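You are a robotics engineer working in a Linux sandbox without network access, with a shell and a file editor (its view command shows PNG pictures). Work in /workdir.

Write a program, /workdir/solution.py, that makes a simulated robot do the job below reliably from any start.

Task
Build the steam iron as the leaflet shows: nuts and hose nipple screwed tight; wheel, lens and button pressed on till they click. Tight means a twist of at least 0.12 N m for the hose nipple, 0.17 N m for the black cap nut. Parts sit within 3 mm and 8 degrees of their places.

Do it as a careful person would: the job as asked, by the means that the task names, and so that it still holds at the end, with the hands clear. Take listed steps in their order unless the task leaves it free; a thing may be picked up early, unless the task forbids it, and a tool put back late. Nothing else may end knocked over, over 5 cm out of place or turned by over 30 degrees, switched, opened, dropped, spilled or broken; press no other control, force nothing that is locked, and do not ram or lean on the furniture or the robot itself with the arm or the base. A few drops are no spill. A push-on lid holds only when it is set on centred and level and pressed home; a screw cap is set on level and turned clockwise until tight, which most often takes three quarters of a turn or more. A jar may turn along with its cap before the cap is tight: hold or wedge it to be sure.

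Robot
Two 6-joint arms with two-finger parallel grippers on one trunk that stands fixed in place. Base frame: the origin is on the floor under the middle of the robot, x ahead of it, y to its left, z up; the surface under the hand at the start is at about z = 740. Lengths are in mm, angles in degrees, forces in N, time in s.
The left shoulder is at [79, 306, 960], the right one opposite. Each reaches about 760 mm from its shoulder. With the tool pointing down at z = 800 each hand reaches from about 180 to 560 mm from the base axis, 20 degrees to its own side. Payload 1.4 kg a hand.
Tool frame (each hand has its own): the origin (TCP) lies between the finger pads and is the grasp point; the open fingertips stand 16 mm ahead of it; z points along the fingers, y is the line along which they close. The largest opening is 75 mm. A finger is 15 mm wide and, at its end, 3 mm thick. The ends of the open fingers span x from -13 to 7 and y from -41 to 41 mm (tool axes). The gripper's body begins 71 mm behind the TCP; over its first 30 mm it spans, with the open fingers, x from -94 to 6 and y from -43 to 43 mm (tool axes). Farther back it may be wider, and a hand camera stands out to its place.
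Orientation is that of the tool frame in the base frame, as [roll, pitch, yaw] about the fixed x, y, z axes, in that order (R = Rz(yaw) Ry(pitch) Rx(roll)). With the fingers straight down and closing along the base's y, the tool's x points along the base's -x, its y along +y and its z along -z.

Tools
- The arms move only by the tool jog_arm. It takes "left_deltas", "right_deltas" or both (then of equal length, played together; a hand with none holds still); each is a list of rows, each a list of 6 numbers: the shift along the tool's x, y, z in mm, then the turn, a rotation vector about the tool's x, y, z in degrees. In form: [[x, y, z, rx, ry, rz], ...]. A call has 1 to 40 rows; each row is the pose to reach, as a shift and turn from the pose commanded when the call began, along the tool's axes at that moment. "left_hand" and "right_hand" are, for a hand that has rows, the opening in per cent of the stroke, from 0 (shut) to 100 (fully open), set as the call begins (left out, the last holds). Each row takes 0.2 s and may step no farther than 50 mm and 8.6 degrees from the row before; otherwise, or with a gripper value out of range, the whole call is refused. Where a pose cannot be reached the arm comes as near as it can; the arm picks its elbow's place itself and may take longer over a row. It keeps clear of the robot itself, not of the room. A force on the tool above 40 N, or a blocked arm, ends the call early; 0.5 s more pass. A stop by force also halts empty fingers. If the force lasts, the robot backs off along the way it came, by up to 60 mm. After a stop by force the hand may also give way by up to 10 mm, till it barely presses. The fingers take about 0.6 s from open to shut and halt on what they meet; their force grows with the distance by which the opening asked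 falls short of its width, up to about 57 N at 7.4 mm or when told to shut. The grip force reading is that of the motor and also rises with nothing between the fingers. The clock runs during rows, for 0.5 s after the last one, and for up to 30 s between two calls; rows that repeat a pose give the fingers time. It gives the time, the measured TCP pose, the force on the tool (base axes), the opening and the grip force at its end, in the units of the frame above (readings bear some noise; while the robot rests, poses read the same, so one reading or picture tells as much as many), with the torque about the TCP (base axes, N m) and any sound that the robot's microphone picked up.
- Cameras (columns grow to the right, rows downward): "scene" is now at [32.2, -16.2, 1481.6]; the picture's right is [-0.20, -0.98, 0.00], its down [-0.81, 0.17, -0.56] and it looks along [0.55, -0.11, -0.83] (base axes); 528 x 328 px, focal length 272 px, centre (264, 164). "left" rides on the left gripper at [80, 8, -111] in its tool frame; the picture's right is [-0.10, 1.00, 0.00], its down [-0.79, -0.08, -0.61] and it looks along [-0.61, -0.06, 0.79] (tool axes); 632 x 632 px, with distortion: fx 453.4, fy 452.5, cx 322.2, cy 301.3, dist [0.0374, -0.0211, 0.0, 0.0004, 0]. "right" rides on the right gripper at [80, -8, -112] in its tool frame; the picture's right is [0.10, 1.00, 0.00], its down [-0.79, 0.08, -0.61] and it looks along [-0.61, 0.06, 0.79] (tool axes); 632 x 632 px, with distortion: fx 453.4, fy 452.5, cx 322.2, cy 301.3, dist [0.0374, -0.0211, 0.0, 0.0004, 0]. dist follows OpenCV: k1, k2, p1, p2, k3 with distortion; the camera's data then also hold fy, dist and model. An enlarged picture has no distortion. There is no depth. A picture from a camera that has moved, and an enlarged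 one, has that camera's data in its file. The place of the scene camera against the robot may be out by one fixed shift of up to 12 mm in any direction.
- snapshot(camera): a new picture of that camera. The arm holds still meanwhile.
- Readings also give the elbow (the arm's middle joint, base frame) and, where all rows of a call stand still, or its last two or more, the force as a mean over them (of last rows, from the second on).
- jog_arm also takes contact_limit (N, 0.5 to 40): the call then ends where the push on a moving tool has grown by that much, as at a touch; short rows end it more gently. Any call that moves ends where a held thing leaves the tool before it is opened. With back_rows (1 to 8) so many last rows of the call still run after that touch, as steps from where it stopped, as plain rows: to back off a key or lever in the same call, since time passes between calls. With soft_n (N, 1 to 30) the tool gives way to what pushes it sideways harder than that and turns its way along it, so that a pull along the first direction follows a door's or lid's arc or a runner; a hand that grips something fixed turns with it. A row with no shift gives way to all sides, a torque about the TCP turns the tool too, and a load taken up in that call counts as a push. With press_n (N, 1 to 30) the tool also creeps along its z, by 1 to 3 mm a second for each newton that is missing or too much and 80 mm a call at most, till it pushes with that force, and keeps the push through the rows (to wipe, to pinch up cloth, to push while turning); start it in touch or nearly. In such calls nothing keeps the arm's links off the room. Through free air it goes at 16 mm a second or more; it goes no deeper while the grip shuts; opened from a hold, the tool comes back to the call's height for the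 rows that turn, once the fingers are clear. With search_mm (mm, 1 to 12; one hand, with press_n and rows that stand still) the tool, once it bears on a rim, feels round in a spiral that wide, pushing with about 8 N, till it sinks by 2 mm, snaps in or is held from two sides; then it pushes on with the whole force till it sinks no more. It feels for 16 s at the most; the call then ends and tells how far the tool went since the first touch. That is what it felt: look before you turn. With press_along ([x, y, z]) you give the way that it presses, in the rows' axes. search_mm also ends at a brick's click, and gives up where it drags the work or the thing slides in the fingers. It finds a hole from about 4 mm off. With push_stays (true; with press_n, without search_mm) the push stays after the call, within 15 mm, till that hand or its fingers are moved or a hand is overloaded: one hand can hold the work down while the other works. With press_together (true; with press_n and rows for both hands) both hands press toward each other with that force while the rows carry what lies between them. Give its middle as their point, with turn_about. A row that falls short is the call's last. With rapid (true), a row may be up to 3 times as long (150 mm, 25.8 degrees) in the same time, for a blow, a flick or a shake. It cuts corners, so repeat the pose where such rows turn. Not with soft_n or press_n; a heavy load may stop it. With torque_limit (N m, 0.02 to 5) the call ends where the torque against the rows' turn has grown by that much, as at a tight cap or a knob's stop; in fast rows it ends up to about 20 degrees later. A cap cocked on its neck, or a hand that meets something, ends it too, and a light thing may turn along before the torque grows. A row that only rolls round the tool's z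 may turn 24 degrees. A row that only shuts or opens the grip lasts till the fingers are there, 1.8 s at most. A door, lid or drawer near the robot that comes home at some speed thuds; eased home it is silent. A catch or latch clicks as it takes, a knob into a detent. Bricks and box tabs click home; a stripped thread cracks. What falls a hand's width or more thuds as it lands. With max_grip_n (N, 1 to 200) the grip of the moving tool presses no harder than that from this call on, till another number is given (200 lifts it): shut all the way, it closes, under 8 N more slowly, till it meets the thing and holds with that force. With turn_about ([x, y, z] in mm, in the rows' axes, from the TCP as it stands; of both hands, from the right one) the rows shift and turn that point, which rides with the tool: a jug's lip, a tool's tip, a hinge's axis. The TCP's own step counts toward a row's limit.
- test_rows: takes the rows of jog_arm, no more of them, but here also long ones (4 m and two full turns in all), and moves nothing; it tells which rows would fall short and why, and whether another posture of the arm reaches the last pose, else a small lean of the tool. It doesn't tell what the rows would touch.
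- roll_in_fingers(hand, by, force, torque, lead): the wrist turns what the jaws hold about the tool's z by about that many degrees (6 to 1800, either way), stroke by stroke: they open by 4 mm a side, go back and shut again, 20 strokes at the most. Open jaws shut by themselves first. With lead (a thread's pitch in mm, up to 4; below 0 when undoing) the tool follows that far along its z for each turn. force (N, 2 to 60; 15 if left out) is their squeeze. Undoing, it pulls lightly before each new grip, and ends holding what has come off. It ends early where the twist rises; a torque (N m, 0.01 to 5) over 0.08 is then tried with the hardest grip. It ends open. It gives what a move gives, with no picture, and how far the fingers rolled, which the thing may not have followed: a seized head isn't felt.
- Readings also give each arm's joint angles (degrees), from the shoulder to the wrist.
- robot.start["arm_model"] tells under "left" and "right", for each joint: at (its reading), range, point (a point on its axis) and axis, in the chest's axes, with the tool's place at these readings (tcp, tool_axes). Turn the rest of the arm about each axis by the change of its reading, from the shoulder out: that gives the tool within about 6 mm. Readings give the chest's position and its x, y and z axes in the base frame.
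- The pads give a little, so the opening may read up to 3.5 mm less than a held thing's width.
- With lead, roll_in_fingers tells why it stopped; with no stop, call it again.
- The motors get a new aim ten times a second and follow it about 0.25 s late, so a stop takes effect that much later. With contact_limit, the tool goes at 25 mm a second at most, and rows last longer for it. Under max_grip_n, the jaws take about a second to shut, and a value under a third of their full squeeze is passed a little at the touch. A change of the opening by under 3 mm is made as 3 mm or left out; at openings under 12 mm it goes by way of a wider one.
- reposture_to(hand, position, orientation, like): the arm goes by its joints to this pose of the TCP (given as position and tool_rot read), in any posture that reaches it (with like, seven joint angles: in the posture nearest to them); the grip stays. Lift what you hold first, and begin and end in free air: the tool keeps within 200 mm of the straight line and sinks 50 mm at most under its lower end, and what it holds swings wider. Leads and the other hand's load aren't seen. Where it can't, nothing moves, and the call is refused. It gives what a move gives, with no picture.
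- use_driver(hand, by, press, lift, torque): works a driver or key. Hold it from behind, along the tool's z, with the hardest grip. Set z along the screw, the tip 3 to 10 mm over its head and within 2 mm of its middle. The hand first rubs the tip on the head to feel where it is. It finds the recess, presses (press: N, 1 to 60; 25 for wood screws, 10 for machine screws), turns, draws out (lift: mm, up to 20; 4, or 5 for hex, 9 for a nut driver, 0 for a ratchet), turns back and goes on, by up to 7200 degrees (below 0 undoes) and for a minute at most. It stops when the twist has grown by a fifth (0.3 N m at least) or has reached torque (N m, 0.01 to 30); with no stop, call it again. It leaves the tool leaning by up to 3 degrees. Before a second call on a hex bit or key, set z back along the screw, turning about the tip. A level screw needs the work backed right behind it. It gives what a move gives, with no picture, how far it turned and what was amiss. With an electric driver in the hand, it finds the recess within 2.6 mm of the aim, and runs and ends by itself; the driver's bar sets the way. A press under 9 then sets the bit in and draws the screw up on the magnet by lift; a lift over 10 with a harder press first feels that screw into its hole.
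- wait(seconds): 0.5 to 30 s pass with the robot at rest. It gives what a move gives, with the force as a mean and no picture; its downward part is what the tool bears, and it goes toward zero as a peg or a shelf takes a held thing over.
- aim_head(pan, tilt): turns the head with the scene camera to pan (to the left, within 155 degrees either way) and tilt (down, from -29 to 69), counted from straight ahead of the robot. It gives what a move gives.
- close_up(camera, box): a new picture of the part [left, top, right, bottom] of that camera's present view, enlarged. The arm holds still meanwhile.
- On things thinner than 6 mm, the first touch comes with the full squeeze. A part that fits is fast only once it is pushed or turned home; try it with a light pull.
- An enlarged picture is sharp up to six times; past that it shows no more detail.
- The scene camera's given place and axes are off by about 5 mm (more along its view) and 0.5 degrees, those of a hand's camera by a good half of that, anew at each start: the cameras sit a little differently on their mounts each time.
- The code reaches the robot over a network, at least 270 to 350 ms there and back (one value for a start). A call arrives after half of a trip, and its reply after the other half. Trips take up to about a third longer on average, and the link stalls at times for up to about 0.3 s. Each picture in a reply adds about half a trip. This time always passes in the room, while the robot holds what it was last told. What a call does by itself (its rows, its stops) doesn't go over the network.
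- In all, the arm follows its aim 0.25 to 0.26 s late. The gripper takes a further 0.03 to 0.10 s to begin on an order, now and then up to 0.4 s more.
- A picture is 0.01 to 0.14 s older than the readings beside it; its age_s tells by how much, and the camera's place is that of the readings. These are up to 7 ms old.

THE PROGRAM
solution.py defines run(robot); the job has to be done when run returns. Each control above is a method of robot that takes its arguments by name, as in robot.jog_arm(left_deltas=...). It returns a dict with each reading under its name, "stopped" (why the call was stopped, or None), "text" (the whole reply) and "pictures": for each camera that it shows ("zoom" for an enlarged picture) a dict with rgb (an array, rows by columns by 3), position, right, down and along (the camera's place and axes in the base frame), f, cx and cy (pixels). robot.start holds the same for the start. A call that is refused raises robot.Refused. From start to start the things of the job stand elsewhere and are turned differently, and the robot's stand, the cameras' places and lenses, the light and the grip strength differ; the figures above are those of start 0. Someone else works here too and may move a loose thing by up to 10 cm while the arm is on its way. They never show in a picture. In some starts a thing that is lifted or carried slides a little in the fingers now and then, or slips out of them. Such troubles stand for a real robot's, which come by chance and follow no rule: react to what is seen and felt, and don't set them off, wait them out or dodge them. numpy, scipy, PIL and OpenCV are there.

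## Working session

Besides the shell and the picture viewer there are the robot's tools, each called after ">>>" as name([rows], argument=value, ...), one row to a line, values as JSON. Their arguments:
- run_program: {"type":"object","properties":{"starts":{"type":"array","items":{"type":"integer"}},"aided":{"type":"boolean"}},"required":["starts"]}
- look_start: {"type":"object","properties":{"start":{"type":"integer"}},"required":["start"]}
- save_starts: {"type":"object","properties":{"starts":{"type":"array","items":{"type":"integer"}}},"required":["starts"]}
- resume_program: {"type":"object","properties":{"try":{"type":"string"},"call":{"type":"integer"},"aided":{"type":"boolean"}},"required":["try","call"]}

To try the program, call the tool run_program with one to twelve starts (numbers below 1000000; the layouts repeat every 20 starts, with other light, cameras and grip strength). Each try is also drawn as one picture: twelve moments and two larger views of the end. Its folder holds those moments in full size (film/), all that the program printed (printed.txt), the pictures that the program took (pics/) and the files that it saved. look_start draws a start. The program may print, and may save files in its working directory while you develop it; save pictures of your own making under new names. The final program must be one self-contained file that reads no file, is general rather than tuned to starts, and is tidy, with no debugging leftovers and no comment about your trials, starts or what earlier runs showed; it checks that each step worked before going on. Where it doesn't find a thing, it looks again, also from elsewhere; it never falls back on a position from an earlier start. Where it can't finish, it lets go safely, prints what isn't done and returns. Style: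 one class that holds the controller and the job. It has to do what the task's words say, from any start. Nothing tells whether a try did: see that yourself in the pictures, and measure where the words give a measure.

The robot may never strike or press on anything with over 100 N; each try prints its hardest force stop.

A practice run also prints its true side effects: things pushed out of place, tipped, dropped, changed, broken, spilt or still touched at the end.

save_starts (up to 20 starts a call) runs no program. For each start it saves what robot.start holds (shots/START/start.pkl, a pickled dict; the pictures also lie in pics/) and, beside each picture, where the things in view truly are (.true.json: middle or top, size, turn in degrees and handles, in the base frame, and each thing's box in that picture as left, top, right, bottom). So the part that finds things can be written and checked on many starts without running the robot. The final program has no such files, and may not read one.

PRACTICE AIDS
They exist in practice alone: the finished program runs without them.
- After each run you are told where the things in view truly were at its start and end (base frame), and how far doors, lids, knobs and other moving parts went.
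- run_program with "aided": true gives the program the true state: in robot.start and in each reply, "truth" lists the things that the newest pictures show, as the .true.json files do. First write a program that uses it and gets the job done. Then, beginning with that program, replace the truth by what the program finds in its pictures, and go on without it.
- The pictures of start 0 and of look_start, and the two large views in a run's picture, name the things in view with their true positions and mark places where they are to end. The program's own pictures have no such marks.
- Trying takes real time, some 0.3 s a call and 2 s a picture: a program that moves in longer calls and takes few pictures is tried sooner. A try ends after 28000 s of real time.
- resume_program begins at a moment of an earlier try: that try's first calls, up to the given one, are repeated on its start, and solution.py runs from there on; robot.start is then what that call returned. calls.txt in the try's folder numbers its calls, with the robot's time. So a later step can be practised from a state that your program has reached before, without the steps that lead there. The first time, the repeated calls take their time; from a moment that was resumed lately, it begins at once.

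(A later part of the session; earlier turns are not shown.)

```bash
cd /workdir; for s in 3 8 11 17; do echo == $s; grep -v "   drive\|  look\|load moved\|   text\|survey\|station" runs/020_start$s/log.txt | cut -c1-230; done
```

```text
== 3
   9.6 c12 shift 4.70 left 654 30
  83.3 c37 shift 4.07 left 6 30
 116.8 c54 DROP TEST cover 6 1.89 right 22
 151.7 c75    truly [([380.0, -11.0, 779.0], 14, -95.0, [740.0, 819.0])]
 164.7 c79 examine cover 6 ['0.78:14', '0.78:14', '0.77:14', '0.77:14', '0.77:14', '0.72:14', '0.70:0F', '0.49:15', '0.46:11'] [[  0.25  -0.03   0.97]
 [358.81  -9.29 753.37]]
 164.7 c79    truly [([380.0, -11.0, 779.0], 14, -95.0, [740.0, 819.0]), ([418.0, -263.0, 748.0], 0, -83.0, [740.0, 756.0])]
 164.7 c82 upright cover 6 12 3.87 right 13.99 0.00 [ 409.52 -483.81  740.  ]
 228.2 c102 examine cover 6 ['0.82:0F', '0.77:0', '0.77:0', '0.77:0', '0.77:0', '0.77:0', '0.77:0', '0.77:0', '0.77:0'] [[   0.      0.      1.  ]
 [ 411.07 -486.15  739.98]]
 228.2 c102    truly [([433.0, -496.0, 767.0], 0, -160.0, [740.0, 795.0]), ([418.0, -263.0, 748.0], 0, -83.0, [740.0, 756.0])]
 228.2 c105 RECOVERED cover 6
 228.2 c105    truly [([433.0, -496.0, 767.0], 0, -160.0, [740.0, 795.0]), ([418.0, -263.0, 748.0], 0, -83.0, [740.0, 756.0])]
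 228.2 c105 DROP TEST plate 1 0.23 left 18
 273.3 c126    truly [([363.0, 260.0, 760.0], 14, -77.0, [744.0, 776.0])]
 281.6 c136 search plate 1 [(0.27, [354.0, 282.0, 770.0]), (-0.25, [386.0, -479.0, 782.0]), (-0.24, [422.0, -456.0, 798.0]), (0.12, [361.0, 244.0, 751.0]), (-0.05, [491.0, 407.0, 755.0]), (0.11, [323.0, 310.0, 775.0]), (0.04, [457
 301.4 c140 examine plate 1 ['0.78:15', '0.77:15', '0.77:15', '0.77:15', '0.77:15', '0.77:15', '0.77:15', '0.77:15', '0.77:15'] [[ -0.26   0.06   0.96]
 [352.38 270.28 753.11]]
 301.4 c140    truly [([363.0, 260.0, 760.0], 14, -77.0, [744.0, 776.0])]
 301.4 c143 upright plate 1 63 1.81 left 15.08 0.00 [420. 150. 740.]
 361.9 c161 examine plate 1 ['0.78:0F', '0.75:0', '0.75:0', '0.75:0', '0.75:0', '0.75:0', '0.75:0', '0.75:0', '0.75:0'] [[  0.    -0.     1.  ]
 [420.34 152.82 739.72]]
 361.9 c161    truly [([433.0, 142.0, 744.0], 0, 20.0, [740.0, 748.0])]
 361.9 c164 RECOVERED plate 1
 361.9 c164    truly [([433.0, 142.0, 744.0], 0, 20.0, [740.0, 748.0])]
 361.9 c164 DROP TEST washer 13 1.09 right 1
 404.9 c186    truly [([306.0, -318.0, 753.0], 0, -83.0, [752.0, 755.0]), ([405.0, -54.0, 829.0], 4, -103.0, [826.0, 831.0])]
 420.6 c190 examine washer 14 ['0.63:0F', '0.61:1', '0.59:0', '0.59:1', '0.58:0', '0.58:1', '0.58:1', '0.43:89F', '0.43:89F'] [[  0.    -0.     1.  ]
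 [389.53 -43.76 740.01]]
 420.6 c190    truly [([306.0, -318.0, 753.0], 0, -83.0, [752.0, 755.0]), ([405.0, -54.0, 829.0], 4, -103.0, [826.0, 831.0])]
 420.6 c193 RECOVERED washer 14
 420.6 c193    truly [([306.0, -318.0, 753.0], 0, -83.0, [752.0, 755.0]), ([405.0, -54.0, 829.0], 4, -103.0, [826.0, 831.0])]
 420.6 c193 DROP TEST element 0 1.80 left 4
 459.8 c213    truly [([520.0, 397.0, 755.0], 0, -80.0, [742.0, 767.0])]
 472.0 c217 examine element 0 ['0.83:0F', '0.79:0', '0.79:0', '0.79:0', '0.79:1', '0.79:0', '0.78:1', '0.78:1', '0.78:0'] [[  0.     0.     1.  ]
 [483.67 380.78 744.04]]
 472.0 c217    truly [([520.0, 397.0, 755.0], 0, -80.0, [742.0, 767.0])]
 472.0 c220 RECOVERED element 0
 472.0 c220    truly [([520.0, 397.0, 755.0], 0, -80.0, [742.0, 767.0])]
 472.0 c220 DROP TEST plate 1 1.33 left 20
 506.6 c238    truly [([433.0, 142.0, 744.0], 0, 20.0, [740.0, 748.0])]
 514.8 c248 search plate 1 [(0.76, [338.0, 81.0, 768.0]), (-0.16, [378.0, -472.0, 793.0]), (-0.16, [422.0, -456.0, 798.0]), (0.25, [394.0, 95.0, 756.0]), (0.29, [295.0, 70.0, 768.0]), (-0.13, [471.0, 383.0, 755.0]), (0.03, [319.0,
 537.0 c252 examine plate 1 ['0.70:17', '0.70:17', '0.70:17', '0.68:17', '0.65:17', '0.65:17', '0.65:17', '0.51:20', '0.51:20'] [[  0.3    0.03   0.95]
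 [341.99  83.52 756.62]]
 537.0 c252    truly [([433.0, 142.0, 744.0], 0, 20.0, [740.0, 748.0])]
 537.0 c255 upright plate 1 56 1.48 left 11.51 0.00 [420.   120.   740.64]
 563.7 c260 SETBACK the plate is not seen where it was
 570.3 c262 DROP TEST cover 6 2.36 right 21
 603.5 c281    truly [([433.0, -496.0, 767.0], 0, -160.0, [740.0, 795.0])]
 621.1 c286 examine cover 6 ['0.55:10', '0.37:29', '0.37:29', '0.36:3', '0.35:9', '0.35:11', '0.34:10', '0.33:11', '0.33:88'] [[   0.03   -0.18    0.98]
 [ 404.43 -421.76  754.46]]
 621.1 c286    truly [([418.0, -399.0, 784.0], 14, -161.0, [739.0, 828.0]), ([418.0, -263.0, 748.0], 0, -83.0, [740.0, 756.0])]
 621.1 c289 upright cover 6 18 2.05 right 13.38 0.00 [ 408.85 -480.    740.  ]
 676.6 c312 SETBACK the fingers did not get down to the cover
== 8
  11.1 c12 shift 5.76 right 6 30
  87.3 c42 shift 3.95 left 6 30
 137.3 c62 DROP TEST element 0 1.23 left 2
 153.8 c69 SETBACK the left arm was stopped: stopped in row 7 (left hand): the held thing left the tool; the commanded pose is now the measured one
 162.7 c82 DROP TEST plate 1 0.58 left 19
 201.5 c103    truly [([377.0, 130.0, 761.0], 3, -97.0, [754.0, 768.0])]
 215.4 c107 examine plate 1 ['0.75:0F', '0.73:2', '0.73:2', '0.73:2', '0.73:2', '0.73:2', '0.73:2', '0.72:2', '0.72:2'] [[ -0.    -0.     1.  ]
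 [389.75 146.15 743.78]]
 215.4 c107    truly [([377.0, 130.0, 761.0], 3, -97.0, [754.0, 768.0])]
 215.4 c110 RECOVERED plate 1
 215.4 c110    truly [([377.0, 130.0, 761.0], 3, -97.0, [754.0, 768.0])]
 215.4 c110 DROP TEST cover 6 2.09 right 19
 276.6 c138    truly [([422.0, -177.0, 784.0], 6, -88.0, [746.0, 822.0])]
 292.0 c142 examine cover 6 ['0.80:5', '0.80:5', '0.80:5', '0.80:5', '0.80:5', '0.80:5', '0.80:5', '0.80:5', '0.79:5'] [[   0.06    0.08    0.99]
 [ 425.34 -176.94  756.08]]
 292.0 c142    truly [([422.0, -177.0, 784.0], 6, -88.0, [746.0, 822.0]), ([408.0, -339.0, 748.0], 0, -90.0, [740.0, 756.0])]
 292.0 c145 upright cover 6 37 2.65 right 6.22 0.00 [485.57 -69.66 740.  ]
 358.5 c166 examine cover 6 ['0.85:0F', '0.83:0', '0.83:0', '0.82:0', '0.82:0', '0.82:0', '0.82:0', '0.82:0', '0.82:0'] [[  0.     0.     1.  ]
 [486.86 -68.47 740.01]]
 358.5 c166    truly [([476.0, -74.0, 767.0], 0, -60.0, [740.0, 795.0]), ([408.0, -339.0, 748.0], 0, -90.0, [740.0, 756.0])]
 358.5 c169 RECOVERED cover 6
 358.5 c169    truly [([476.0, -74.0, 767.0], 0, -60.0, [740.0, 795.0]), ([408.0, -339.0, 748.0], 0, -90.0, [740.0, 756.0])]
 358.5 c169 DROP TEST washer 13 1.38 right 0
 396.7 c190    truly [([315.0, -273.0, 745.0], 0, -70.0, [744.0, 747.0]), ([291.0, -432.0, 753.0], 0, -90.0, [752.0, 755.0])]
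 405.9 c200 search washer 14 [(0.02, [366.0, 123.0, 758.0]), (0.01, [400.0, 110.0, 754.0]), (0.34, [391.0, 89.0, 759.0]), (0.2, [376.0, 164.0, 755.0]), (0.3, [362.0, 93.0, 758.0]), (0.25, [406.0, 162.0, 755.0]), (0.09, [368.0, 191
 419.3 c204 examine washer 14 ['0.36:89', '0.32:90F', '0.31:0F', '0.30:90F', '0.30:90F', '0.29:90F', '0.29:27', '0.27:13', '0.27:30'] [[ -0.13  -0.99   0.02]
 [391.74  89.38 759.33]]
 419.3 c204    truly [([315.0, -273.0, 745.0], 0, -70.0, [744.0, 747.0]), ([291.0, -432.0, 753.0], 0, -90.0, [752.0, 755.0])]
 430.2 c208 examine washer 14 ['0.47:40', '0.47:69', '0.44:59', '0.35:19', '0.33:89F', '0.32:68', '0.32:77', '0.32:71', '0.30:47'] [[ -0.08  -0.65   0.76]
 [375.27  79.65 750.22]]
 430.2 c208    truly [([315.0, -273.0, 745.0], 0, -70.0, [744.0, 747.0]), ([291.0, -432.0, 753.0], 0, -90.0, [752.0, 755.0])]
 440.2 c212 examine washer 14 ['0.38:50', '0.33:37', '0.32:0F', '0.32:66', '0.31:41', '0.30:89F', '0.30:57', '0.28:89F', '0.27:90F'] [[  0.76  -0.12   0.64]
 [408.73 152.75 756.54]]
 440.2 c212    truly [([315.0, -273.0, 745.0], 0, -70.0, [744.0, 747.0]), ([291.0, -432.0, 753.0], 0, -90.0, [752.0, 755.0])]
 449.4 c216 examine washer 14 ['0.43:2', '0.41:34', '0.39:68', '0.30:0F', '0.28:41', '0.27:89F', '0.26:53', '0.26:89F', '0.26:90F'] [[ -0.01  -0.04   1.  ]
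 [348.44 173.81 787.07]]
 449.4 c216    truly [([315.0, -273.0, 745.0], 0, -70.0, [744.0, 747.0]), ([291.0, -432.0, 753.0], 0, -90.0, [752.0, 755.0])]
 460.5 c219 search washer 14 [(0.69, [267.0, -469.0, 750.0]), (0.51, [307.0, -276.0, 744.0]), (0.5, [394.0, -245.0, 775.0]), (0.22, [484.0, -252.0, 749.0]), (0.56, [370.0, -417.0, 759.0]), (0.5, [405.0, -218.0, 781.0]), (0.18, [39
 475.0 c224 examine washer 14 ['0.43:22', '0.42:31', '0.41:33', '0.40:24', '0.38:71', '0.38:89F', '0.37:89F', '0.37:89F', '0.33:90F'] [[  -0.11    0.38    0.92]
 [ 257.74 -434.22  804.46]]
 475.0 c224    truly [([315.0, -273.0, 745.0], 0, -70.0, [744.0, 747.0]), ([291.0, -432.0, 753.0], 0, -90.0, [752.0, 755.0])]
 486.2 c228 examine washer 14 ['0.50:41', '0.48:39', '0.45:41', '0.44:40', '0.43:56', '0.41:45', '0.36:13', '0.35:89F', '0.35:89F'] [[  -0.45   -0.49    0.75]
 [ 358.32 -429.81  776.89]]
 486.2 c228    truly [([315.0, -273.0, 745.0], 0, -70.0, [744.0, 747.0]), ([291.0, -432.0, 753.0], 0, -90.0, [752.0, 755.0])]
 486.2 c231 upright washer 14 28 2.52 right 20.20 18.95 [ 450.41 -390.11  751.19]
 516.0 c242 SETBACK the washer was missed
 518.5 c244 DROP TEST plate 1 1.05 left 0
 562.5 c266    truly [([360.0, 66.0, 763.0], 4, -96.0, [756.0, 771.0])]
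 577.0 c270 examine plate 1 ['0.71:3', '0.71:4', '0.71:4', '0.71:4', '0.71:4', '0.71:4', '0.70:4', '0.70:4', '0.70:4'] [[ -0.01   0.07   1.  ]
 [367.36  80.16 755.54]]
 577.0 c270    truly [([360.0, 66.0, 763.0], 4, -96.0, [756.0, 771.0])]
 577.0 c273 upright plate 1 56 2.23 left 15.87 0.00 [450.   300.   745.21]
 623.2 c288 examine plate 1 ['0.84:0F', '0.80:0', '0.80:0', '0.80:0', '0.80:0', '0.80:0', '0.80:0', '0.80:0', '0.80:0'] [[  0.     0.     1.  ]
 [448.65 300.92 743.68]]
 623.2 c288    truly [([442.0, 289.0, 748.0], 0, -79.0, [744.0, 752.0])]
 623.2 c291 RECOVERED plate 1
 623.2 c291    truly [([442.0, 289.0, 748.0], 0, -79.0, [744.0, 752.0])]
 623.2 c291 DROP TEST cover 6 1.67 right 19
 685.0 c318    truly [([465.0, -48.0, 767.0], 0, -66.0, [740.0, 794.0])]
 699.5 c322 examine cover 6 ['0.82:0F', '0.79:0', '0.78:0', '0.78:0', '0.78:0', '0.78:0', '0.78:0', '0.78:0', '0.78:0'] [[ -0.     0.     1.  ]
 [474.4  -44.31 740.01]]
 699.5 c322    truly [([465.0, -48.0, 767.0], 0, -66.0, [740.0, 794.0])]
 699.5 c325 RECOVERED cover 6
 699.5 c325    truly [([465.0, -48.0, 767.0], 0, -66.0, [740.0, 794.0])]
== 11
   8.9 c12 shift 6.30 left 702 30
  80.0 c35 DROP TEST cover 6 2.94 right 39
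 120.3 c52 SETBACK the fingers did not get down to the cover
 122.8 c54 DROP TEST plate 1 0.02 left 18
 165.7 c77    truly [([488.0, 230.0, 756.0], 19, -88.0, [744.0, 769.0])]
 178.2 c81 examine plate 1 ['0.75:18', '0.75:18', '0.75:18', '0.75:18', '0.75:18', '0.75:18', '0.75:18', '0.74:18', '0.74:18'] [[  0.32   0.02   0.95]
 [482.28 223.72 751.99]]
 178.2 c81    truly [([488.0, 230.0, 756.0], 19, -88.0, [744.0, 769.0])]
 178.2 c84 upright plate 1 0 inf
 178.2 c84 SETBACK the plate cannot be picked up where it lies
 190.0 c86 DROP TEST plate 1 inf left 0
 190.0 c86 DROP TEST cover 6 5.09 right 21
 237.9 c113    truly [([502.0, -110.0, 783.0], 9, 96.0, [740.0, 826.0])]
 251.9 c117 examine cover 6 ['0.74:8', '0.74:8', '0.74:8', '0.74:8', '0.74:8', '0.74:8', '0.73:8', '0.67:0F', '0.60:6'] [[  -0.01    0.15    0.99]
 [ 496.5  -107.74  753.68]]
 251.9 c117    truly [([502.0, -110.0, 783.0], 9, 96.0, [740.0, 826.0]), ([525.0, -251.0, 748.0], 0, -90.0, [740.0, 756.0])]
 251.9 c120 upright cover 6 29 3.42 right 2.99 0.00 [ 425.57 -500.34  740.  ]
 312.1 c139 examine cover 6 ['0.84:0F', '0.80:0', '0.80:0', '0.80:0', '0.80:0', '0.80:0', '0.80:0', '0.80:0', '0.80:0'] [[  -0.     -0.      1.  ]
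 [ 428.17 -505.19  740.02]]
 312.1 c139    truly [([427.0, -510.0, 767.0], 0, 60.0, [740.0, 795.0]), ([525.0, -251.0, 748.0], 0, -90.0, [740.0, 756.0])]
 312.1 c142 RECOVERED cover 6
 312.1 c142    truly [([427.0, -510.0, 767.0], 0, 60.0, [740.0, 795.0]), ([525.0, -251.0, 748.0], 0, -90.0, [740.0, 756.0])]
 312.1 c142 DROP TEST element 0 5.05 left 5
 351.9 c161    truly [([605.0, 297.0, 755.0], 0, -91.0, [742.0, 767.0])]
 364.8 c165 examine element 0 ['0.80:0F', '0.77:0', '0.76:0', '0.76:0', '0.76:0', '0.76:0', '0.76:0', '0.76:0', '0.76:0'] [[  0.     0.     1.  ]
 [601.42 291.08 744.07]]
 364.8 c165    truly [([605.0, 297.0, 755.0], 0, -91.0, [742.0, 767.0])]
 364.8 c168 RECOVERED element 0
 364.8 c168    truly [([605.0, 297.0, 755.0], 0, -91.0, [742.0, 767.0]), ([511.0, 275.0, 748.0], 0, -88.0, [740.0, 756.0])]
 364.8 c168 DROP TEST wheel 7 1.03 left 0
 394.0 c177 SETBACK the fingers did not get down to the wheel
== 17
   9.8 c16 shift 5.00 left 6 30
  75.2 c35 DROP TEST element 0 1.96 left 4
 105.3 c58    truly [([466.0, 280.0, 762.0], 6, -80.0, [742.0, 783.0])]
 121.5 c62 examine element 0 ['0.77:7', '0.77:7', '0.77:7', '0.77:7', '0.76:7', '0.76:7', '0.76:7', '0.76:7', '0.76:7'] [[ -0.01   0.13   0.99]
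 [469.6  264.45 743.93]]
 121.5 c62    truly [([466.0, 280.0, 762.0], 6, -80.0, [742.0, 783.0])]
 121.5 c65 upright element 0 56 3.94 left 7.63 0.00 [388.3  539.38 740.1 ]
 149.7 c72 SETBACK the left arm was stopped: stopped in row 7 (left hand): the held thing left the tool; the commanded pose is now the measured one
 158.3 c89 DROP TEST washer 13 0.84 right 0
 203.6 c120    truly [([310.0, -287.0, 745.0], 0, -118.0, [744.0, 747.0]), ([302.0, -353.0, 753.0], 0, -87.0, [752.0, 755.0])]
 220.3 c124 examine washer 13 ['0.72:0F', '0.70:2', '0.69:2', '0.69:17', '0.69:1', '0.68:1', '0.68:1', '0.67:0', '0.57:48'] [[  -0.      0.      1.  ]
 [ 315.37 -298.77  744.  ]]
 220.3 c124    truly [([310.0, -287.0, 745.0], 0, -118.0, [744.0, 747.0]), ([302.0, -353.0, 753.0], 0, -87.0, [752.0, 755.0])]
 220.3 c127 RECOVERED washer 13
 220.3 c127    truly [([310.0, -287.0, 745.0], 0, -118.0, [744.0, 747.0]), ([302.0, -353.0, 753.0], 0, -87.0, [752.0, 755.0])]
 220.3 c127 DROP TEST plate 1 0.98 left 22
 266.0 c152    truly [([423.0, 393.0, 748.0], 0, -76.0, [744.0, 752.0])]
 281.1 c156 examine plate 1 ['0.85:0F', '0.82:1', '0.82:1', '0.82:1', '0.81:1', '0.81:1', '0.81:1', '0.81:1', '0.81:1'] [[ -0.     0.     1.  ]
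 [423.35 374.06 743.65]]
 281.1 c156    truly [([423.0, 393.0, 748.0], 0, -76.0, [744.0, 752.0])]
 281.1 c159 RECOVERED plate 1
 281.1 c159    truly [([423.0, 393.0, 748.0], 0, -76.0, [744.0, 752.0])]
 281.1 c159 DROP TEST cover 6 2.08 right 22
 326.1 c186    truly [([393.0, -18.0, 782.0], 8, -83.0, [739.0, 825.0])]
 342.7 c190 examine cover 6 ['0.80:8', '0.80:8', '0.80:8', '0.80:8', '0.80:8', '0.80:8', '0.79:8', '0.79:8', '0.79:0F'] [[  0.11  -0.1    0.99]
 [396.51 -40.66 750.2 ]]
 342.7 c190    truly [([393.0, -18.0, 782.0], 8, -83.0, [739.0, 825.0])]
 342.7 c193 upright cover 6 30 2.92 right 8.36 0.00 [ 408.85 -480.    740.  ]
 407.9 c213 examine cover 6 ['0.82:0F', '0.78:0', '0.78:0', '0.78:0', '0.78:0', '0.78:0', '0.78:0', '0.78:0', '0.78:0'] [[  -0.      0.      1.  ]
 [ 405.67 -479.02  740.01]]
 407.9 c213    truly [([413.0, -467.0, 767.0], 0, 179.0, [740.0, 795.0])]
 407.9 c216 RECOVERED cover 6
 407.9 c216    truly [([413.0, -467.0, 767.0], 0, 179.0, [740.0, 795.0])]
 407.9 c216 DROP TEST handle 12 0.45 right 23
 454.8 c242    truly [([391.0, -204.0, 764.0], 5, -87.0, [744.0, 784.0])]
 473.4 c246 examine handle 12 ['0.73:0F', '0.73:3', '0.73:3', '0.73:3', '0.73:3', '0.72:3', '0.65:32', '0.65:32', '0.61:32'] [[   0.     -0.      1.  ]
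 [ 399.25 -224.74  744.06]]
 473.4 c246    truly [([391.0, -204.0, 764.0], 5, -87.0, [744.0, 784.0])]
 473.4 c249 RECOVERED handle 12
 473.4 c249    truly [([391.0, -204.0, 764.0], 5, -87.0, [744.0, 784.0])]
 473.4 c249 DROP TEST plate 1 0.50 left 20
 514.7 c273    truly [([380.0, 182.0, 759.0], 1, -82.0, [754.0, 764.0])]
 530.7 c277 examine plate 1 ['0.77:0', '0.75:0', '0.75:0', '0.75:0', '0.75:0', '0.75:0', '0.75:0', '0.75:0', '0.75:0'] [[  0.    -0.01   1.  ]
 [383.48 166.11 751.81]]
 530.7 c277    truly [([380.0, 182.0, 759.0], 1, -82.0, [754.0, 764.0])]
 530.7 c280 upright plate 1 57 1.45 left 11.30 0.00 [450.   390.   745.21]
 580.0 c297 examine plate 1 ['0.85:0F', '0.81:1', '0.81:1', '0.81:1', '0.81:1', '0.81:1', '0.81:1', '0.81:1', '0.81:1'] [[  0.     0.     1.  ]
 [445.04 389.84 743.67]]
 580.0 c297    truly [([446.0, 406.0, 748.0], 0, 0.0, [744.0, 752.0])]
 580.0 c300 RECOVERED plate 1
 580.0 c300    truly [([446.0, 406.0, 748.0], 0, 0.0, [744.0, 752.0])]
```

```bash
cd /workdir && echo ==3; sed -n '/c255 upright/,/c260 SETB/p;/c289 upright/,/c312 SETB/p' runs/020_start3/log.txt | cut -c1-260; echo ==8; sed -n '/c62 DROP/,/c82 DROP/p' runs/020_start8/log.txt | cut -c1-260; echo ==17;  sed -n '/c65 upright/,/c89 DROP/p' runs/020_start17/log.txt | cut -c1-260
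```

```text
==3
 537.0 c255 upright plate 1 56 1.48 left 11.51 0.00 [420.   120.   740.64]
 563.7 c256    drive left 32 left deg [-0.01, 0.07, 0.27, -0.13, -0.04, -0.03] mm [-0.58  1.37 -0.84] F [0.0, 0.0, 3.4] w 62.70 q [-30, 51, 75, 68, 5, -46]
 563.7 c257   look 26 0.3s [0.1] left hand moved [ 4.89 -1.67  0.1   0.2  -0.36 -0.11] sole0:0.80/427 wash0:0.77/52 plat0:0.10/278
 563.7 c257   look 27 0.3s [0.16] left hand moved [ 1.89  0.78  0.04  0.18 -0.33  0.09] sole0:0.80/412 wash0:0.77/52 plat0:0.16/334
 563.7 c260   look 28 0.6s [0.12] left hand moved [ 3.1  -1.1  -0.32  0.15 -0.29  0.16] sole0:0.79/440 wash0:0.77/52 plat0:0.12/279 sole1:0.80/199 plat1:0.07/422 sole2:0.80/340 wash2:0.80/40 plat2:0.06/96
 563.7 c260   look 29 0.7s [0.13] left hand moved [ 3.18  1.15 -0.23  0.16 -0.3   0.08] sole0:0.79/417 wash0:0.77/52 plat0:0.13/284 sole1:0.82/184 plat1:0.10/366 sole2:0.80/332 wash2:0.80/40 plat2:0.10/127
 563.7 c260 SETBACK the plate is not seen where it was
 621.1 c289 upright cover 6 18 2.05 right 13.38 0.00 [ 408.85 -480.    740.  ]
 643.3 c290    drive left 38 left deg [0.03, -0.04, 0.13, -0.23, 0.15, -0.06] mm [ 1.21  0.57 -0.65] F [4.2, 7.0, 1.2] w 74.50 q [71, 16, 92, 76, 0, -3]
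 649.2 c291    drive right 24 left deg [-0.09, -0.07, -0.1, 0.21, -0.03, 0.1] mm [-1.21 -1.65  1.41] F [-0.5, -1.1, 2.9] w 48.70 q [-22, 46, 74, 67, -8, -45]
 649.2 c292   look 32 0.2s [0.15] right hand moved [-1.91 -2.62  3.42 -0.61 -2.14 -1.03] cove0:0.15/530 hand0:0.67/60
 649.2 c292   look 33 0.3s [0.21] right hand moved [ 0.29  2.62 -2.88  0.4   0.24 -0.07] cove0:0.21/553 hand0:0.68/60
 649.2 c295   look 34 0.5s [0.72] right hand moved [-2.41 -3.73  5.65 -3.85 -1.23 -1.89] cove0:0.17/534 hand0:0.44/52 cove1:0.13/783 cove2:0.72/503 hand2:0.45/32
 654.7 c296    drive right 6 left deg [-0.11, 0.11, -0.46, 0.5, -0.16, -0.04] mm [ 0.26 -0.57  1.26] F [-10.4, 4.8, 1.0] w 48.70 q [-22, 50, 70, 70, -12, -48]
 654.7 c297   look 35 0.2s [0.15] right hand moved [ 0.6  -0.   -0.76  0.38 -0.16  0.33] cove0:0.15/539 hand0:0.48/62
 654.7 c297   look 36 0.3s [0.17] right hand moved [ 0.28  0.57  3.01 -0.02  0.27  0.12] cove0:0.17/462 hand0:0.57/62
 654.7 c300   look 37 0.5s [0.7] right hand moved [-5.72 -2.49 -0.15 -0.36  0.19 -2.48] cove0:0.15/625 hand0:0.28/66 cove1:0.14/780 cove2:0.70/483 hand2:0.61/42
 659.7 c301    drive right 5 left deg [0.0, 0.05, -0.03, 0.12, -0.02, -0.03] mm [-0.63 -1.36 -0.09] F [-11.4, 4.0, -0.3] w 48.70 q [-20, 52, 67, 72, -12, -51]
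 659.7 c302   look 38 0.2s [0.17] right hand moved [-1.25 -0.86 -0.87  0.13  0.06 -0.07] cove0:0.17/562 hand0:0.56/73
 659.7 c302   look 39 0.3s [0.19] right hand moved [ 0.08 -0.18  0.17 -0.23 -0.19  0.02] cove0:0.19/522 hand0:0.56/73
 659.7 c305   look 40 0.5s [0.69] right hand moved [-1.7  -1.02 -0.74 -0.22 -0.06 -0.17] cove0:0.17/557 hand0:0.47/56 cove1:0.16/729 cove2:0.69/487 hand2:0.32/30
 664.3 c306    drive right 2 left deg [0.01, -0.14, 0.36, -0.13, -0.06, 0.11] mm [-1.13 -0.91 -0.25] F [-11.5, 4.3, -0.3] w 48.70 q [-20, 53, 66, 72, -12, -51]
 666.3 c307    drive right 5 left deg [0.11, 0.12, 1.34, -1.71, 0.01, -0.25] mm [-0.99 -0.72 -6.48] F [4.8, -3.4, 8.0] w 49.00 q [-20, 53, 68, 69, -12, -50]
 668.4 c308    drive right 5 left deg [0.0, 0.94, -0.12, -0.52, -0.27, 0.0] mm [ 0.31  0.99 -6.54] F [-7.6, 2.2, 5.5] w 49.00 q [-20, 53, 69, 69, -12, -50]
 670.4 c309    drive right 5 left deg [0.0, 0.77, 0.19, -0.62, -0.35, 0.0] mm [-0.1   0.7  -6.44] F [-10.7, 1.8, 5.9] w 49.00 q [-20, 53, 68, 69, -12, -50]
 672.5 c310    drive right 5 left deg [0.0, 0.83, 0.08, -0.48, -0.36, 0.0] mm [-0.08  1.19 -6.34] F [-9.5, 3.1, 6.3] w 49.00 q [-20, 53, 68, 69, -12, -50]
 674.5 c311    drive right 5 left deg [0.0, 0.62, 0.4, -0.77, -0.3, 0.0] mm [-0.16  0.98 -6.24] F [-8.8, 2.6, 5.5] w 49.00 q [-20, 54, 68, 69, -12, -50]
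 676.6 c312    drive right 5 left deg [0.0, 0.73, 0.19, -0.6, -0.31, 0.0] mm [-0.01  0.87 -6.16] F [-10.2, 2.6, 4.5] w 49.00 q [-20, 54, 68, 69, -12, -50]
 676.6 c312 SETBACK the fingers did not get down to the cover
==8
 137.3 c62 DROP TEST element 0 1.23 left 2
 144.0 c63    drive left 22 left deg [-0.15, 0.23, 0.38, -0.53, 0.19, -0.03] mm [-1.14 -3.68 -2.97] F [0.8, -0.1, 3.9] w 26.30 q [-6, 51, 72, 41, -2, -11]
 144.0 c64   look 8 0.2s [0.79] left hand moved [ 0.14 -1.07 -0.07  0.02 -1.38 -0.11] elem0:0.79/443 ther0:0.71/111
 146.8 c65    drive left 4 left deg [0.06, 0.2, 0.12, -0.15, -0.04, -0.01] mm [-0.38 -0.63 -2.02] F [-12.7, 0.8, 0.8] w 26.30 q [-6, 53, 70, 43, -2, -10]
 148.7 c66    drive left 4 left deg [0.06, 0.03, 0.4, -0.52, -0.04, -0.0] mm [-0.39  0.36 -1.5 ] F [-0.7, 0.3, 3.6] w 26.30 q [-6, 55, 71, 41, -2, -10]
 152.7 c68    text jog_arm stopped in row 7 (left hand): the held thing left the tool; the commanded pose is now the measured one
 153.8 c69    drive left 24 left deg [-29.98, -7.27, 24.51, -15.49, -8.19, -26.05] mm [-112.08 -213.2   -52.98] F [-0.1, 0.2, -2.4] w 0.00 q [-6, 48, 51, 66, -2, -10]
 153.8 c69 SETBACK the left arm was stopped: stopped in row 7 (left hand): the held thing left the tool; the commanded pose is now the measured one
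 155.1 c70    drive left 1 left deg [0.0, -0.05, 0.08, 0.0, 0.0, 0.0] mm [-0.31  0.23  0.16] F [-2.5, 0.1, -1.2] w 0.00 q [-6, 48, 51, 66, -2, -10]
 161.3 c72    drive left 19 left deg [0.16, -0.03, 0.11, -0.16, -0.03, 0.15] mm [-0.18  0.81 -0.44] F [3.0, 6.5, 0.9] w 7.90 q [77, 11, 98, 69, -1, 2]
 162.7 c82 survey iron [(0.78, [341.0, -35.0], -90), (0.36, [512.0, -342.0], -90), (0.23, [340.0, -74.0], 86), (0.28, [341.0, -35.0], 91)]
 162.7 c82 survey cover [(0.78, [496.0, -331.0]), (0.28, [496.0, -330.0]), (0.17, [496.0, -353.0])]
 162.7 c82 survey plate [(0.81, [423.0, 308.0]), (0.66, [423.0, 308.0]), (0.1, [436.0, 238.0])]
 162.7 c82 survey handle [(0.84, [386.0, -303.0]), (0.73, [386.0, -285.0]), (0.29, [386.0, -245.0])]
 162.7 c82 survey element [(0.73, [538.0, 323.0])]
 162.7 c82 survey thermostat [(0.67, [609.0, 176.0]), (0.25, [610.0, 176.0]), (0.15, [624.0, 179.0])]
 162.7 c82 survey wheel [(0.78, [370.0, 184.0]), (0.15, [299.0, 273.0])]
 162.7 c82 survey post [(0.83, [306.0, -239.0]), (0.81, [306.0, -299.0]), (0.27, [292.0, 194.0]), (0.25, [289.0, 266.0])]
 162.7 c82 survey nut [(0.76, [299.0, 276.0]), (0.75, [302.0, 201.0])]
 162.7 c82 survey nipple [(0.52, [381.0, -415.0]), (0.13, [387.0, -420.0]), (0.12, [351.0, 243.0])]
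 162.7 c82 survey spacer [(0.8, [354.0, 352.0]), (0.75, [299.0, 351.0]), (0.17, [516.0, 256.0]), (0.1, [528.0, 256.0])]
 162.7 c82 survey lens [(0.73, [358.0, 248.0])]
 162.7 c82 survey button [(0.73, [356.0, 302.0]), (0.06, [343.0, 294.0])]
 162.7 c82 survey fuse [(0.7, [440.0, 191.0])]
 162.7 c82 survey washer [(0.85, [294.0, -364.0]), (0.75, [294.0, -416.0]), (0.2, [577.0, 260.0]), (0.1, [337.0, 69.0])]
 162.7 c82 DROP TEST plate 1 0.58 left 19
==17
 121.5 c65 upright element 0 56 3.94 left 7.63 0.00 [388.3  539.38 740.1 ]
 140.3 c66    drive left 18 left deg [0.16, 0.24, -0.4, 0.35, -0.05, 0.22] mm [0.56 3.14 0.16] F [-0.1, 0.2, 4.0] w 27.40 q [-7, 48, 77, 51, 7, -14]
 140.3 c67   look 6 0.1s [0.79] left hand moved [ 1.6  -0.41 -2.06 -0.81 -0.52  0.08] elem0:0.79/370 ther0:0.78/35
 142.6 c68    drive left 3 left deg [0.16, -0.19, -0.08, -0.13, 0.18, -0.07] mm [2.22 1.43 1.71] F [-10.1, 1.6, 0.7] w 27.40 q [-7, 49, 76, 52, 6, -14]
 144.5 c69    drive left 4 left deg [-0.1, -0.14, 0.39, -0.53, 0.16, -0.1] mm [-0.01 -0.89 -0.29] F [0.6, -0.2, 2.7] w 27.40 q [-7, 51, 76, 50, 6, -14]
 148.7 c71    text jog_arm stopped in row 7 (left hand): the held thing left the tool; the commanded pose is now the measured one
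 149.7 c72    drive left 34 left deg [47.96, 12.5, 8.74, -18.6, -7.23, -52.01] mm [ -36.7   362.24 -137.77] F [0.7, -0.1, -1.1] w 0.00 q [-7, 44, 53, 80, 6, -15]
 149.7 c72 SETBACK the left arm was stopped: stopped in row 7 (left hand): the held thing left the tool; the commanded pose is now the measured one
 150.9 c73    drive left 1 left deg [0.0, 0.0, 0.0, 0.0, 0.0, 0.0] mm [-0.47 -0.3   0.05] F [0.9, 0.2, -0.2] w 0.00 q [-7, 44, 53, 79, 6, -15]
 157.0 c75    drive left 18 left deg [-0.19, 0.35, 0.35, 0.02, -0.12, -0.23] mm [ 1.73 -2.4  -3.08] F [2.8, 8.2, 3.6] w 8.00 q [78, 16, 92, 70, 0, 11]
 158.3 c89 survey iron [(0.77, [355.0, 38.0], -131), (0.34, [520.0, -280.0], -87), (0.21, [325.0, 4.0], 50), (0.28, [355.0, 38.0], 49)]
 158.3 c89 survey cover [(0.76, [504.0, -270.0]), (0.29, [504.0, -268.0]), (0.16, [502.0, -226.0])]
 158.3 c89 survey plate [(0.79, [425.0, 386.0]), (0.65, [425.0, 386.0]), (0.09, [425.0, 386.0])]
 158.3 c89 survey handle [(0.82, [394.0, -248.0]), (0.63, [393.0, -231.0]), (0.3, [391.0, -196.0])]
 158.3 c89 survey element [(0.7, [492.0, 249.0])]
 158.3 c89 survey thermostat [(0.45, [541.0, 245.0]), (0.26, [541.0, 245.0]), (0.13, [553.0, 250.0])]
 158.3 c89 survey wheel [(0.82, [387.0, 258.0]), (0.16, [317.0, 264.0]), (0.06, [350.0, 415.0])]
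 158.3 c89 survey post [(0.86, [314.0, -248.0]), (0.79, [311.0, -188.0]), (0.21, [307.0, 258.0]), (0.21, [297.0, 327.0])]
 158.3 c89 survey nut [(0.79, [318.0, 268.0]), (0.73, [306.0, 340.0])]
 158.3 c89 survey nipple [(0.56, [395.0, -360.0]), (0.2, [395.0, -360.0]), (0.04, [401.0, -382.0])]
 158.3 c89 survey spacer [(0.84, [298.0, 414.0]), (0.8, [352.0, 422.0]), (0.11, [545.0, 192.0])]
 158.3 c89 survey lens [(0.74, [367.0, 319.0])]
 158.3 c89 survey button [(0.75, [359.0, 373.0]), (0.06, [354.0, 366.0])]
 158.3 c89 survey fuse [(0.74, [420.0, 240.0])]
 158.3 c89 survey washer [(0.81, [306.0, -313.0]), (0.81, [309.0, -365.0]), (0.26, [354.0, 425.0]), (0.14, [539.0, 190.0])]
 158.3 c89 DROP TEST washer 13 0.84 right 0
```

```bash
cd /workdir && echo ==11; sed -n '/c35 DROP/,/c52 SETB/p;/c168 DROP/,/c177 SETB/p' runs/020_start11/log.txt | cut -c1-260
```

```text
==11
  80.0 c35 DROP TEST cover 6 2.94 right 39
  86.9 c36    drive left 24 left deg [0.13, -0.1, 0.63, -0.07, 0.06, -0.09] mm [-0.65 -2.75 -1.66] F [3.6, 8.8, 2.0] w 29.20 q [72, 19, 89, 74, 1, 0]
  93.3 c37    drive right 27 left deg [-0.02, 1.0, 1.44, -1.05, -0.4, -0.11] mm [ -2.08  -1.08 -14.7 ] F [6.3, -0.9, 3.1] w 49.00 q [2, 63, 32, 83, -13, 93]
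  93.3 c38   look 4 0.7s [0.8] right hand moved [ 1.84 -7.03  3.02  1.4   0.53 -2.61] cove0:0.80/487 hand0:0.78/165 post0:0.79/43 post0:0.72/24 wash0:0.73/39 wash0:0.74/28
  97.2 c39    drive right 8 left deg [0.05, -0.01, 1.28, -0.82, -0.04, -0.03] mm [-2.01 -0.89 -5.28] F [-14.0, -2.0, 0.5] w 49.00 q [3, 69, 34, 76, -12, 92]
  97.2 c40   look 5 0.3s [0.77] right hand moved [-3.02  0.03 -0.45 -0.21 -0.99 -0.08] cove0:0.77/568 hand0:0.75/175
 100.0 c41    drive right 4 left deg [-0.12, 0.77, 0.21, 0.01, -0.3, 0.15] mm [-2.33  0.91 -7.32] F [-14.1, 1.0, 1.1] w 49.00 q [3, 71, 31, 77, -12, 92]
 102.1 c42    drive right 5 left deg [0.0, 1.52, -1.51, 0.67, 0.0, -0.18] mm [-0.79 -0.46 -7.01] F [2.6, 0.9, 3.5] w 49.00 q [3, 70, 33, 76, -12, 91]
 103.8 c43    drive right 3 left deg [0.0, 0.29, 0.76, -0.25, 0.0, 0.15] mm [-2.28 -0.31 -5.94] F [-4.9, -0.2, 2.5] w 49.00 q [3, 71, 32, 77, -12, 93]
 105.4 c44    drive right 3 left deg [0.0, 0.75, -0.18, 0.0, 0.0, 0.03] mm [-1.35  0.43 -6.06] F [-6.0, -0.3, 2.7] w 49.00 q [3, 71, 32, 77, -12, 92]
 107.5 c45    drive right 5 left deg [0.0, 0.88, -0.5, 0.27, 0.0, -0.26] mm [-1.79 -0.48 -5.83] F [-3.2, -0.1, 2.7] w 49.00 q [3, 70, 33, 76, -12, 92]
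 109.5 c46    drive right 5 left deg [0.0, 0.63, 0.0, 0.0, 0.0, 0.14] mm [-1.55 -0.3  -5.65] F [1.7, -0.8, 2.6] w 49.00 q [3, 70, 33, 76, -12, 92]
 111.6 c47    drive right 5 left deg [-0.06, 0.95, -0.54, 0.41, -0.2, 0.24] mm [-2.02 -0.36 -5.59] F [-0.1, 0.5, 3.2] w 49.00 q [3, 74, 31, 74, -12, 92]
 113.3 c48    drive right 3 left deg [0.0, 0.69, -0.23, 0.18, 0.0, -0.05] mm [-2.2   0.02 -5.24] F [-1.6, -0.1, 3.1] w 49.00 q [3, 74, 32, 74, -12, 92]
 115.3 c49    drive right 5 left deg [0.0, 0.63, -0.05, 0.0, 0.0, -0.15] mm [-1.81 -0.18 -5.54] F [3.5, 0.6, 1.9] w 49.00 q [3, 74, 32, 74, -12, 92]
 117.0 c50    drive right 3 left deg [0.0, 0.11, 0.99, -0.42, 0.0, 0.0] mm [-2.31 -0.18 -5.21] F [-6.4, -0.5, 1.1] w 49.00 q [3, 74, 31, 75, -12, 92]
 118.6 c51    drive right 3 left deg [0.0, 1.05, -0.92, 0.39, 0.0, -0.15] mm [-1.21  0.04 -5.44] F [-2.8, 0.4, 2.8] w 49.00 q [3, 74, 32, 74, -12, 91]
 120.3 c52    drive right 3 left deg [0.0, 0.15, 0.84, -0.35, 0.0, -0.11] mm [-2.2  -0.38 -4.97] F [-5.0, -0.6, 1.0] w 49.00 q [3, 74, 31, 75, -12, 92]
 120.3 c52 SETBACK the fingers did not get down to the cover
 364.8 c168 DROP TEST wheel 7 1.03 left 0
 378.7 c169    drive left 21 left deg [0.11, 0.2, -0.25, 0.43, 0.14, 0.31] mm [-0.75  1.77  0.32] F [1.0, 0.1, 3.2] w 41.50 q [-11, 53, 74, 57, 2, -36]
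 378.7 c170   look 18 0.4s [0.53] left hand moved [ 2.    1.71 -1.58 -0.35  1.09  0.67] plat0:0.44/161 elem0:0.58/28 whee0:0.53/169 nut 0:0.58/126 lens0:0.38/28 butt0:0.76/42 fuse0:0.58/61
 378.7 c170   look 19 0.4s [0.51] left hand moved [ 1.95  1.99 -1.76 -0.34  1.11  0.6 ] plat0:0.44/160 elem0:0.54/28 whee0:0.51/170 nut 0:0.57/126 lens0:0.30/30 butt0:0.76/42 fuse0:0.54/60
 381.8 c171    drive left 3 left deg [-0.2, -0.78, 0.55, -0.21, 0.01, -0.01] mm [-0.36 -0.46  3.43] F [11.0, -0.7, -0.6] w 41.50 q [-11, 52, 77, 54, 1, -36]
 383.7 c172    drive left 4 left deg [-0.14, 0.92, 0.82, -0.76, 0.01, -0.01] mm [-5.02  1.19 -9.48] F [0.9, 0.7, 8.7] w 41.50 q [-11, 52, 77, 52, 1, -36]
 385.7 c173    drive left 5 left deg [0.0, 1.33, 0.27, -0.09, 0.33, 0.25] mm [-5.35  0.74 -9.94] F [-8.5, 2.1, 6.8] w 41.50 q [-11, 52, 77, 52, 1, -36]
 387.7 c174    drive left 5 left deg [0.0, 1.45, 0.12, 0.0, 0.22, 0.18] mm [ -5.36   0.82 -10.18] F [-9.0, 2.1, 7.2] w 41.50 q [-11, 52, 77, 52, 2, -35]
 389.9 c175    drive left 5 left deg [0.0, 1.24, 0.34, -0.15, 0.0, 0.08] mm [-4.93  1.83 -9.69] F [-8.0, 3.1, 7.4] w 41.50 q [-11, 52, 76, 53, 2, -36]
 392.0 c176    drive left 5 left deg [0.0, 1.45, 0.01, 0.04, -0.05, 0.13] mm [-5.44  1.11 -9.86] F [-2.9, 1.3, 7.8] w 41.50 q [-11, 52, 76, 53, 2, -35]
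 394.0 c177    drive left 5 left deg [0.0, 1.44, 0.0, 0.08, -0.08, 0.29] mm [-5.52  1.39 -9.74] F [-6.1, 0.5, 7.3] w 41.50 q [-11, 52, 76, 53, 2, -35]
 394.0 c177 SETBACK the fingers did not get down to the wheel
```

```bash
cd /workdir && cat src/a_geom.py | sed -n 75,166p; cd dev; python3 exam.py 0.7 1 20:11:1 20:3:9
```

```text
    return v / np.maximum(np.linalg.norm(v, axis=-1, keepdims=True), 1e-12)


def tool_pose(p, yaw, tilt=0.0):
    """Fingers down with the camera looking along yaw; tilt swings the fingertips that way."""
    return pose(p, turn(2, yaw) @ turn(1, np.pi - tilt))


def arm_base(hand):
    return np.array([60.0, 300.0 * SIDE[hand], 960.1])


def bearing(hand, p):
    d = np.asarray(p)[:2] - arm_base(hand)[:2]
    return np.arctan2(d[1], d[0])


def forward(hand, q):
    links = np.array([UPPER_ARM, FOREARM, WRIST])
    pitch = np.array([q[1], q[1] + q[2] - FOREARM_BEND, q[1] + q[2] + q[3]])
    swing = turn(2, q[0])
    R = swing @ turn(1, pitch[2]) @ turn(0, q[4]) @ turn(2, q[5])
    return pose(arm_base(hand) + swing @ [20 + links @ np.sin(pitch), 0, links @ np.cos(pitch)] + R @ HAND, R)


def joints(hand, T):
    """Joint angles for tool poses; the arm is taken as stretched where a pose lies too far."""
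    R = T[..., :3, :3]
    x, y, z = np.moveaxis(T[..., :3, 3] - R @ HAND - arm_base(hand), -1, 0)
    swing = np.arctan2(y, x)
    c, s = np.cos(swing)[..., None], np.sin(swing)[..., None]
    ahead, aside = c * R[..., 0, :] + s * R[..., 1, :], c * R[..., 1, :] - s * R[..., 0, :]
    pitch = np.arctan2(ahead[..., 2], R[..., 2, 2]) % (2 * np.pi)
    r, z = np.hypot(x, y) - 20 - WRIST * np.sin(pitch), z - WRIST * np.cos(pitch)
    bend = np.arccos(np.clip((r * r + z * z - UPPER_ARM ** 2 - FOREARM ** 2) / (2 * UPPER_ARM * FOREARM), -1, 1))
    shoulder = np.arctan2(r, z) - np.arctan2(FOREARM * np.sin(bend), UPPER_ARM + FOREARM * np.cos(bend))
    elbow = bend + FOREARM_BEND
    return np.stack([swing, shoulder, elbow, pitch - shoulder - elbow,
                     -np.arcsin(np.clip(aside[..., 2], -1, 1)), np.arctan2(aside[..., 0], aside[..., 1])], -1)


def strain(q):
    """Grows from 0 as joints come near their limits, and is infinite beyond them."""
    room = np.minimum(q - JOINT_LOW, JOINT_HIGH - q) / np.radians([10, 10, 22, 10, 10, 14])
    return np.where(room < 0, np.inf, 3 * np.clip(1 - room, 0, 1) ** 2).sum(-1)


def lifted(T, height):
    return pose((0, 0, height)) @ T


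def swung(hand, T, height):
    """T raised by the shoulder joint alone."""
    shoulder = level(arm_base(hand), joints(hand, T)[0]) @ pose((20, 0, 0))
    local = inverse(shoulder) @ T
    return shoulder @ pose(R=turn(1, -height / local[0, 3])) @ local


def gap(A, B):
    """The shift and the turn from pose A to pose B, along the base's axes."""
    return np.r_[B[:3, 3] - A[:3, 3], Rotation.from_matrix(B[:3, :3] @ A[:3, :3].T).as_rotvec()]


def nudged(T, change):
    return pose(T[:3, 3] + change[:3], Rotation.from_rotvec(change[3:]).as_matrix() @ T[:3, :3])


def span(change):
    """The length of a shift or, if that takes longer, of a turn."""
    return max(np.linalg.norm(change[:3]), 330 * np.linalg.norm(change[3:]))


def line(A, B):
    change = gap(A, B)
    return [nudged(A, share * change) for share in np.linspace(0, 1, int(span(change) / 8) + 2)]


def slopes(function, x):
    """How the pose that function gives shifts and turns with each of its arguments."""
    T = function(x)
    return np.array([gap(T, function(x + step)) for step in 1e-4 * np.eye(len(x))]).T / 1e-4


def paced(hand, path, speed, last):
    """Picks a joint goal for each row from a dense path: speed mm apart at most, slowing to last at the end."""
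    tools = [forward(hand, q) for q in path]
    lengths = np.cumsum([0] + [span(gap(A, B)) + 1e-6 for A, B in zip(tools, tools[1:])])
    marks, step = [lengths[-1]], last
    while marks[-1] > 1.2 * step:
        marks.append(marks[-1] - step)
        step = min(1.7 * step, speed, 6 + 0.45 * marks[-1])
    return list(np.array([np.interp(marks[::-1], lengths, angles) for angles in np.transpose(path)]).T)
11 1 plate 1 3.7s [(0.7, 19, False), (0.7, 19, False), (0.7, 19, False), (0.69, 19, False), (0.69, 19, False), (0.69, 19, False)]Traceback (most recent call last):
  File "/workdir/dev/exam.py", line 23, in <module>
    L=load(run,s,k); t=time.time(); R=evaluate(L)
  File "/workdir/dev/exam.py", line 3, in load
    d=f'/workdir/runs/{int(run):03d}_start{s}'; L=pickle.load(open(f'{d}/exam{int(k):02d}.pkl','rb'))
                                                              ~~~~^^^^^^^^^^^^^^^^^^^^^^^^^^^^^^^^^^
FileNotFoundError: [Errno 2] No such file or directory: '/workdir/runs/020_start3/exam09.pkl'
```

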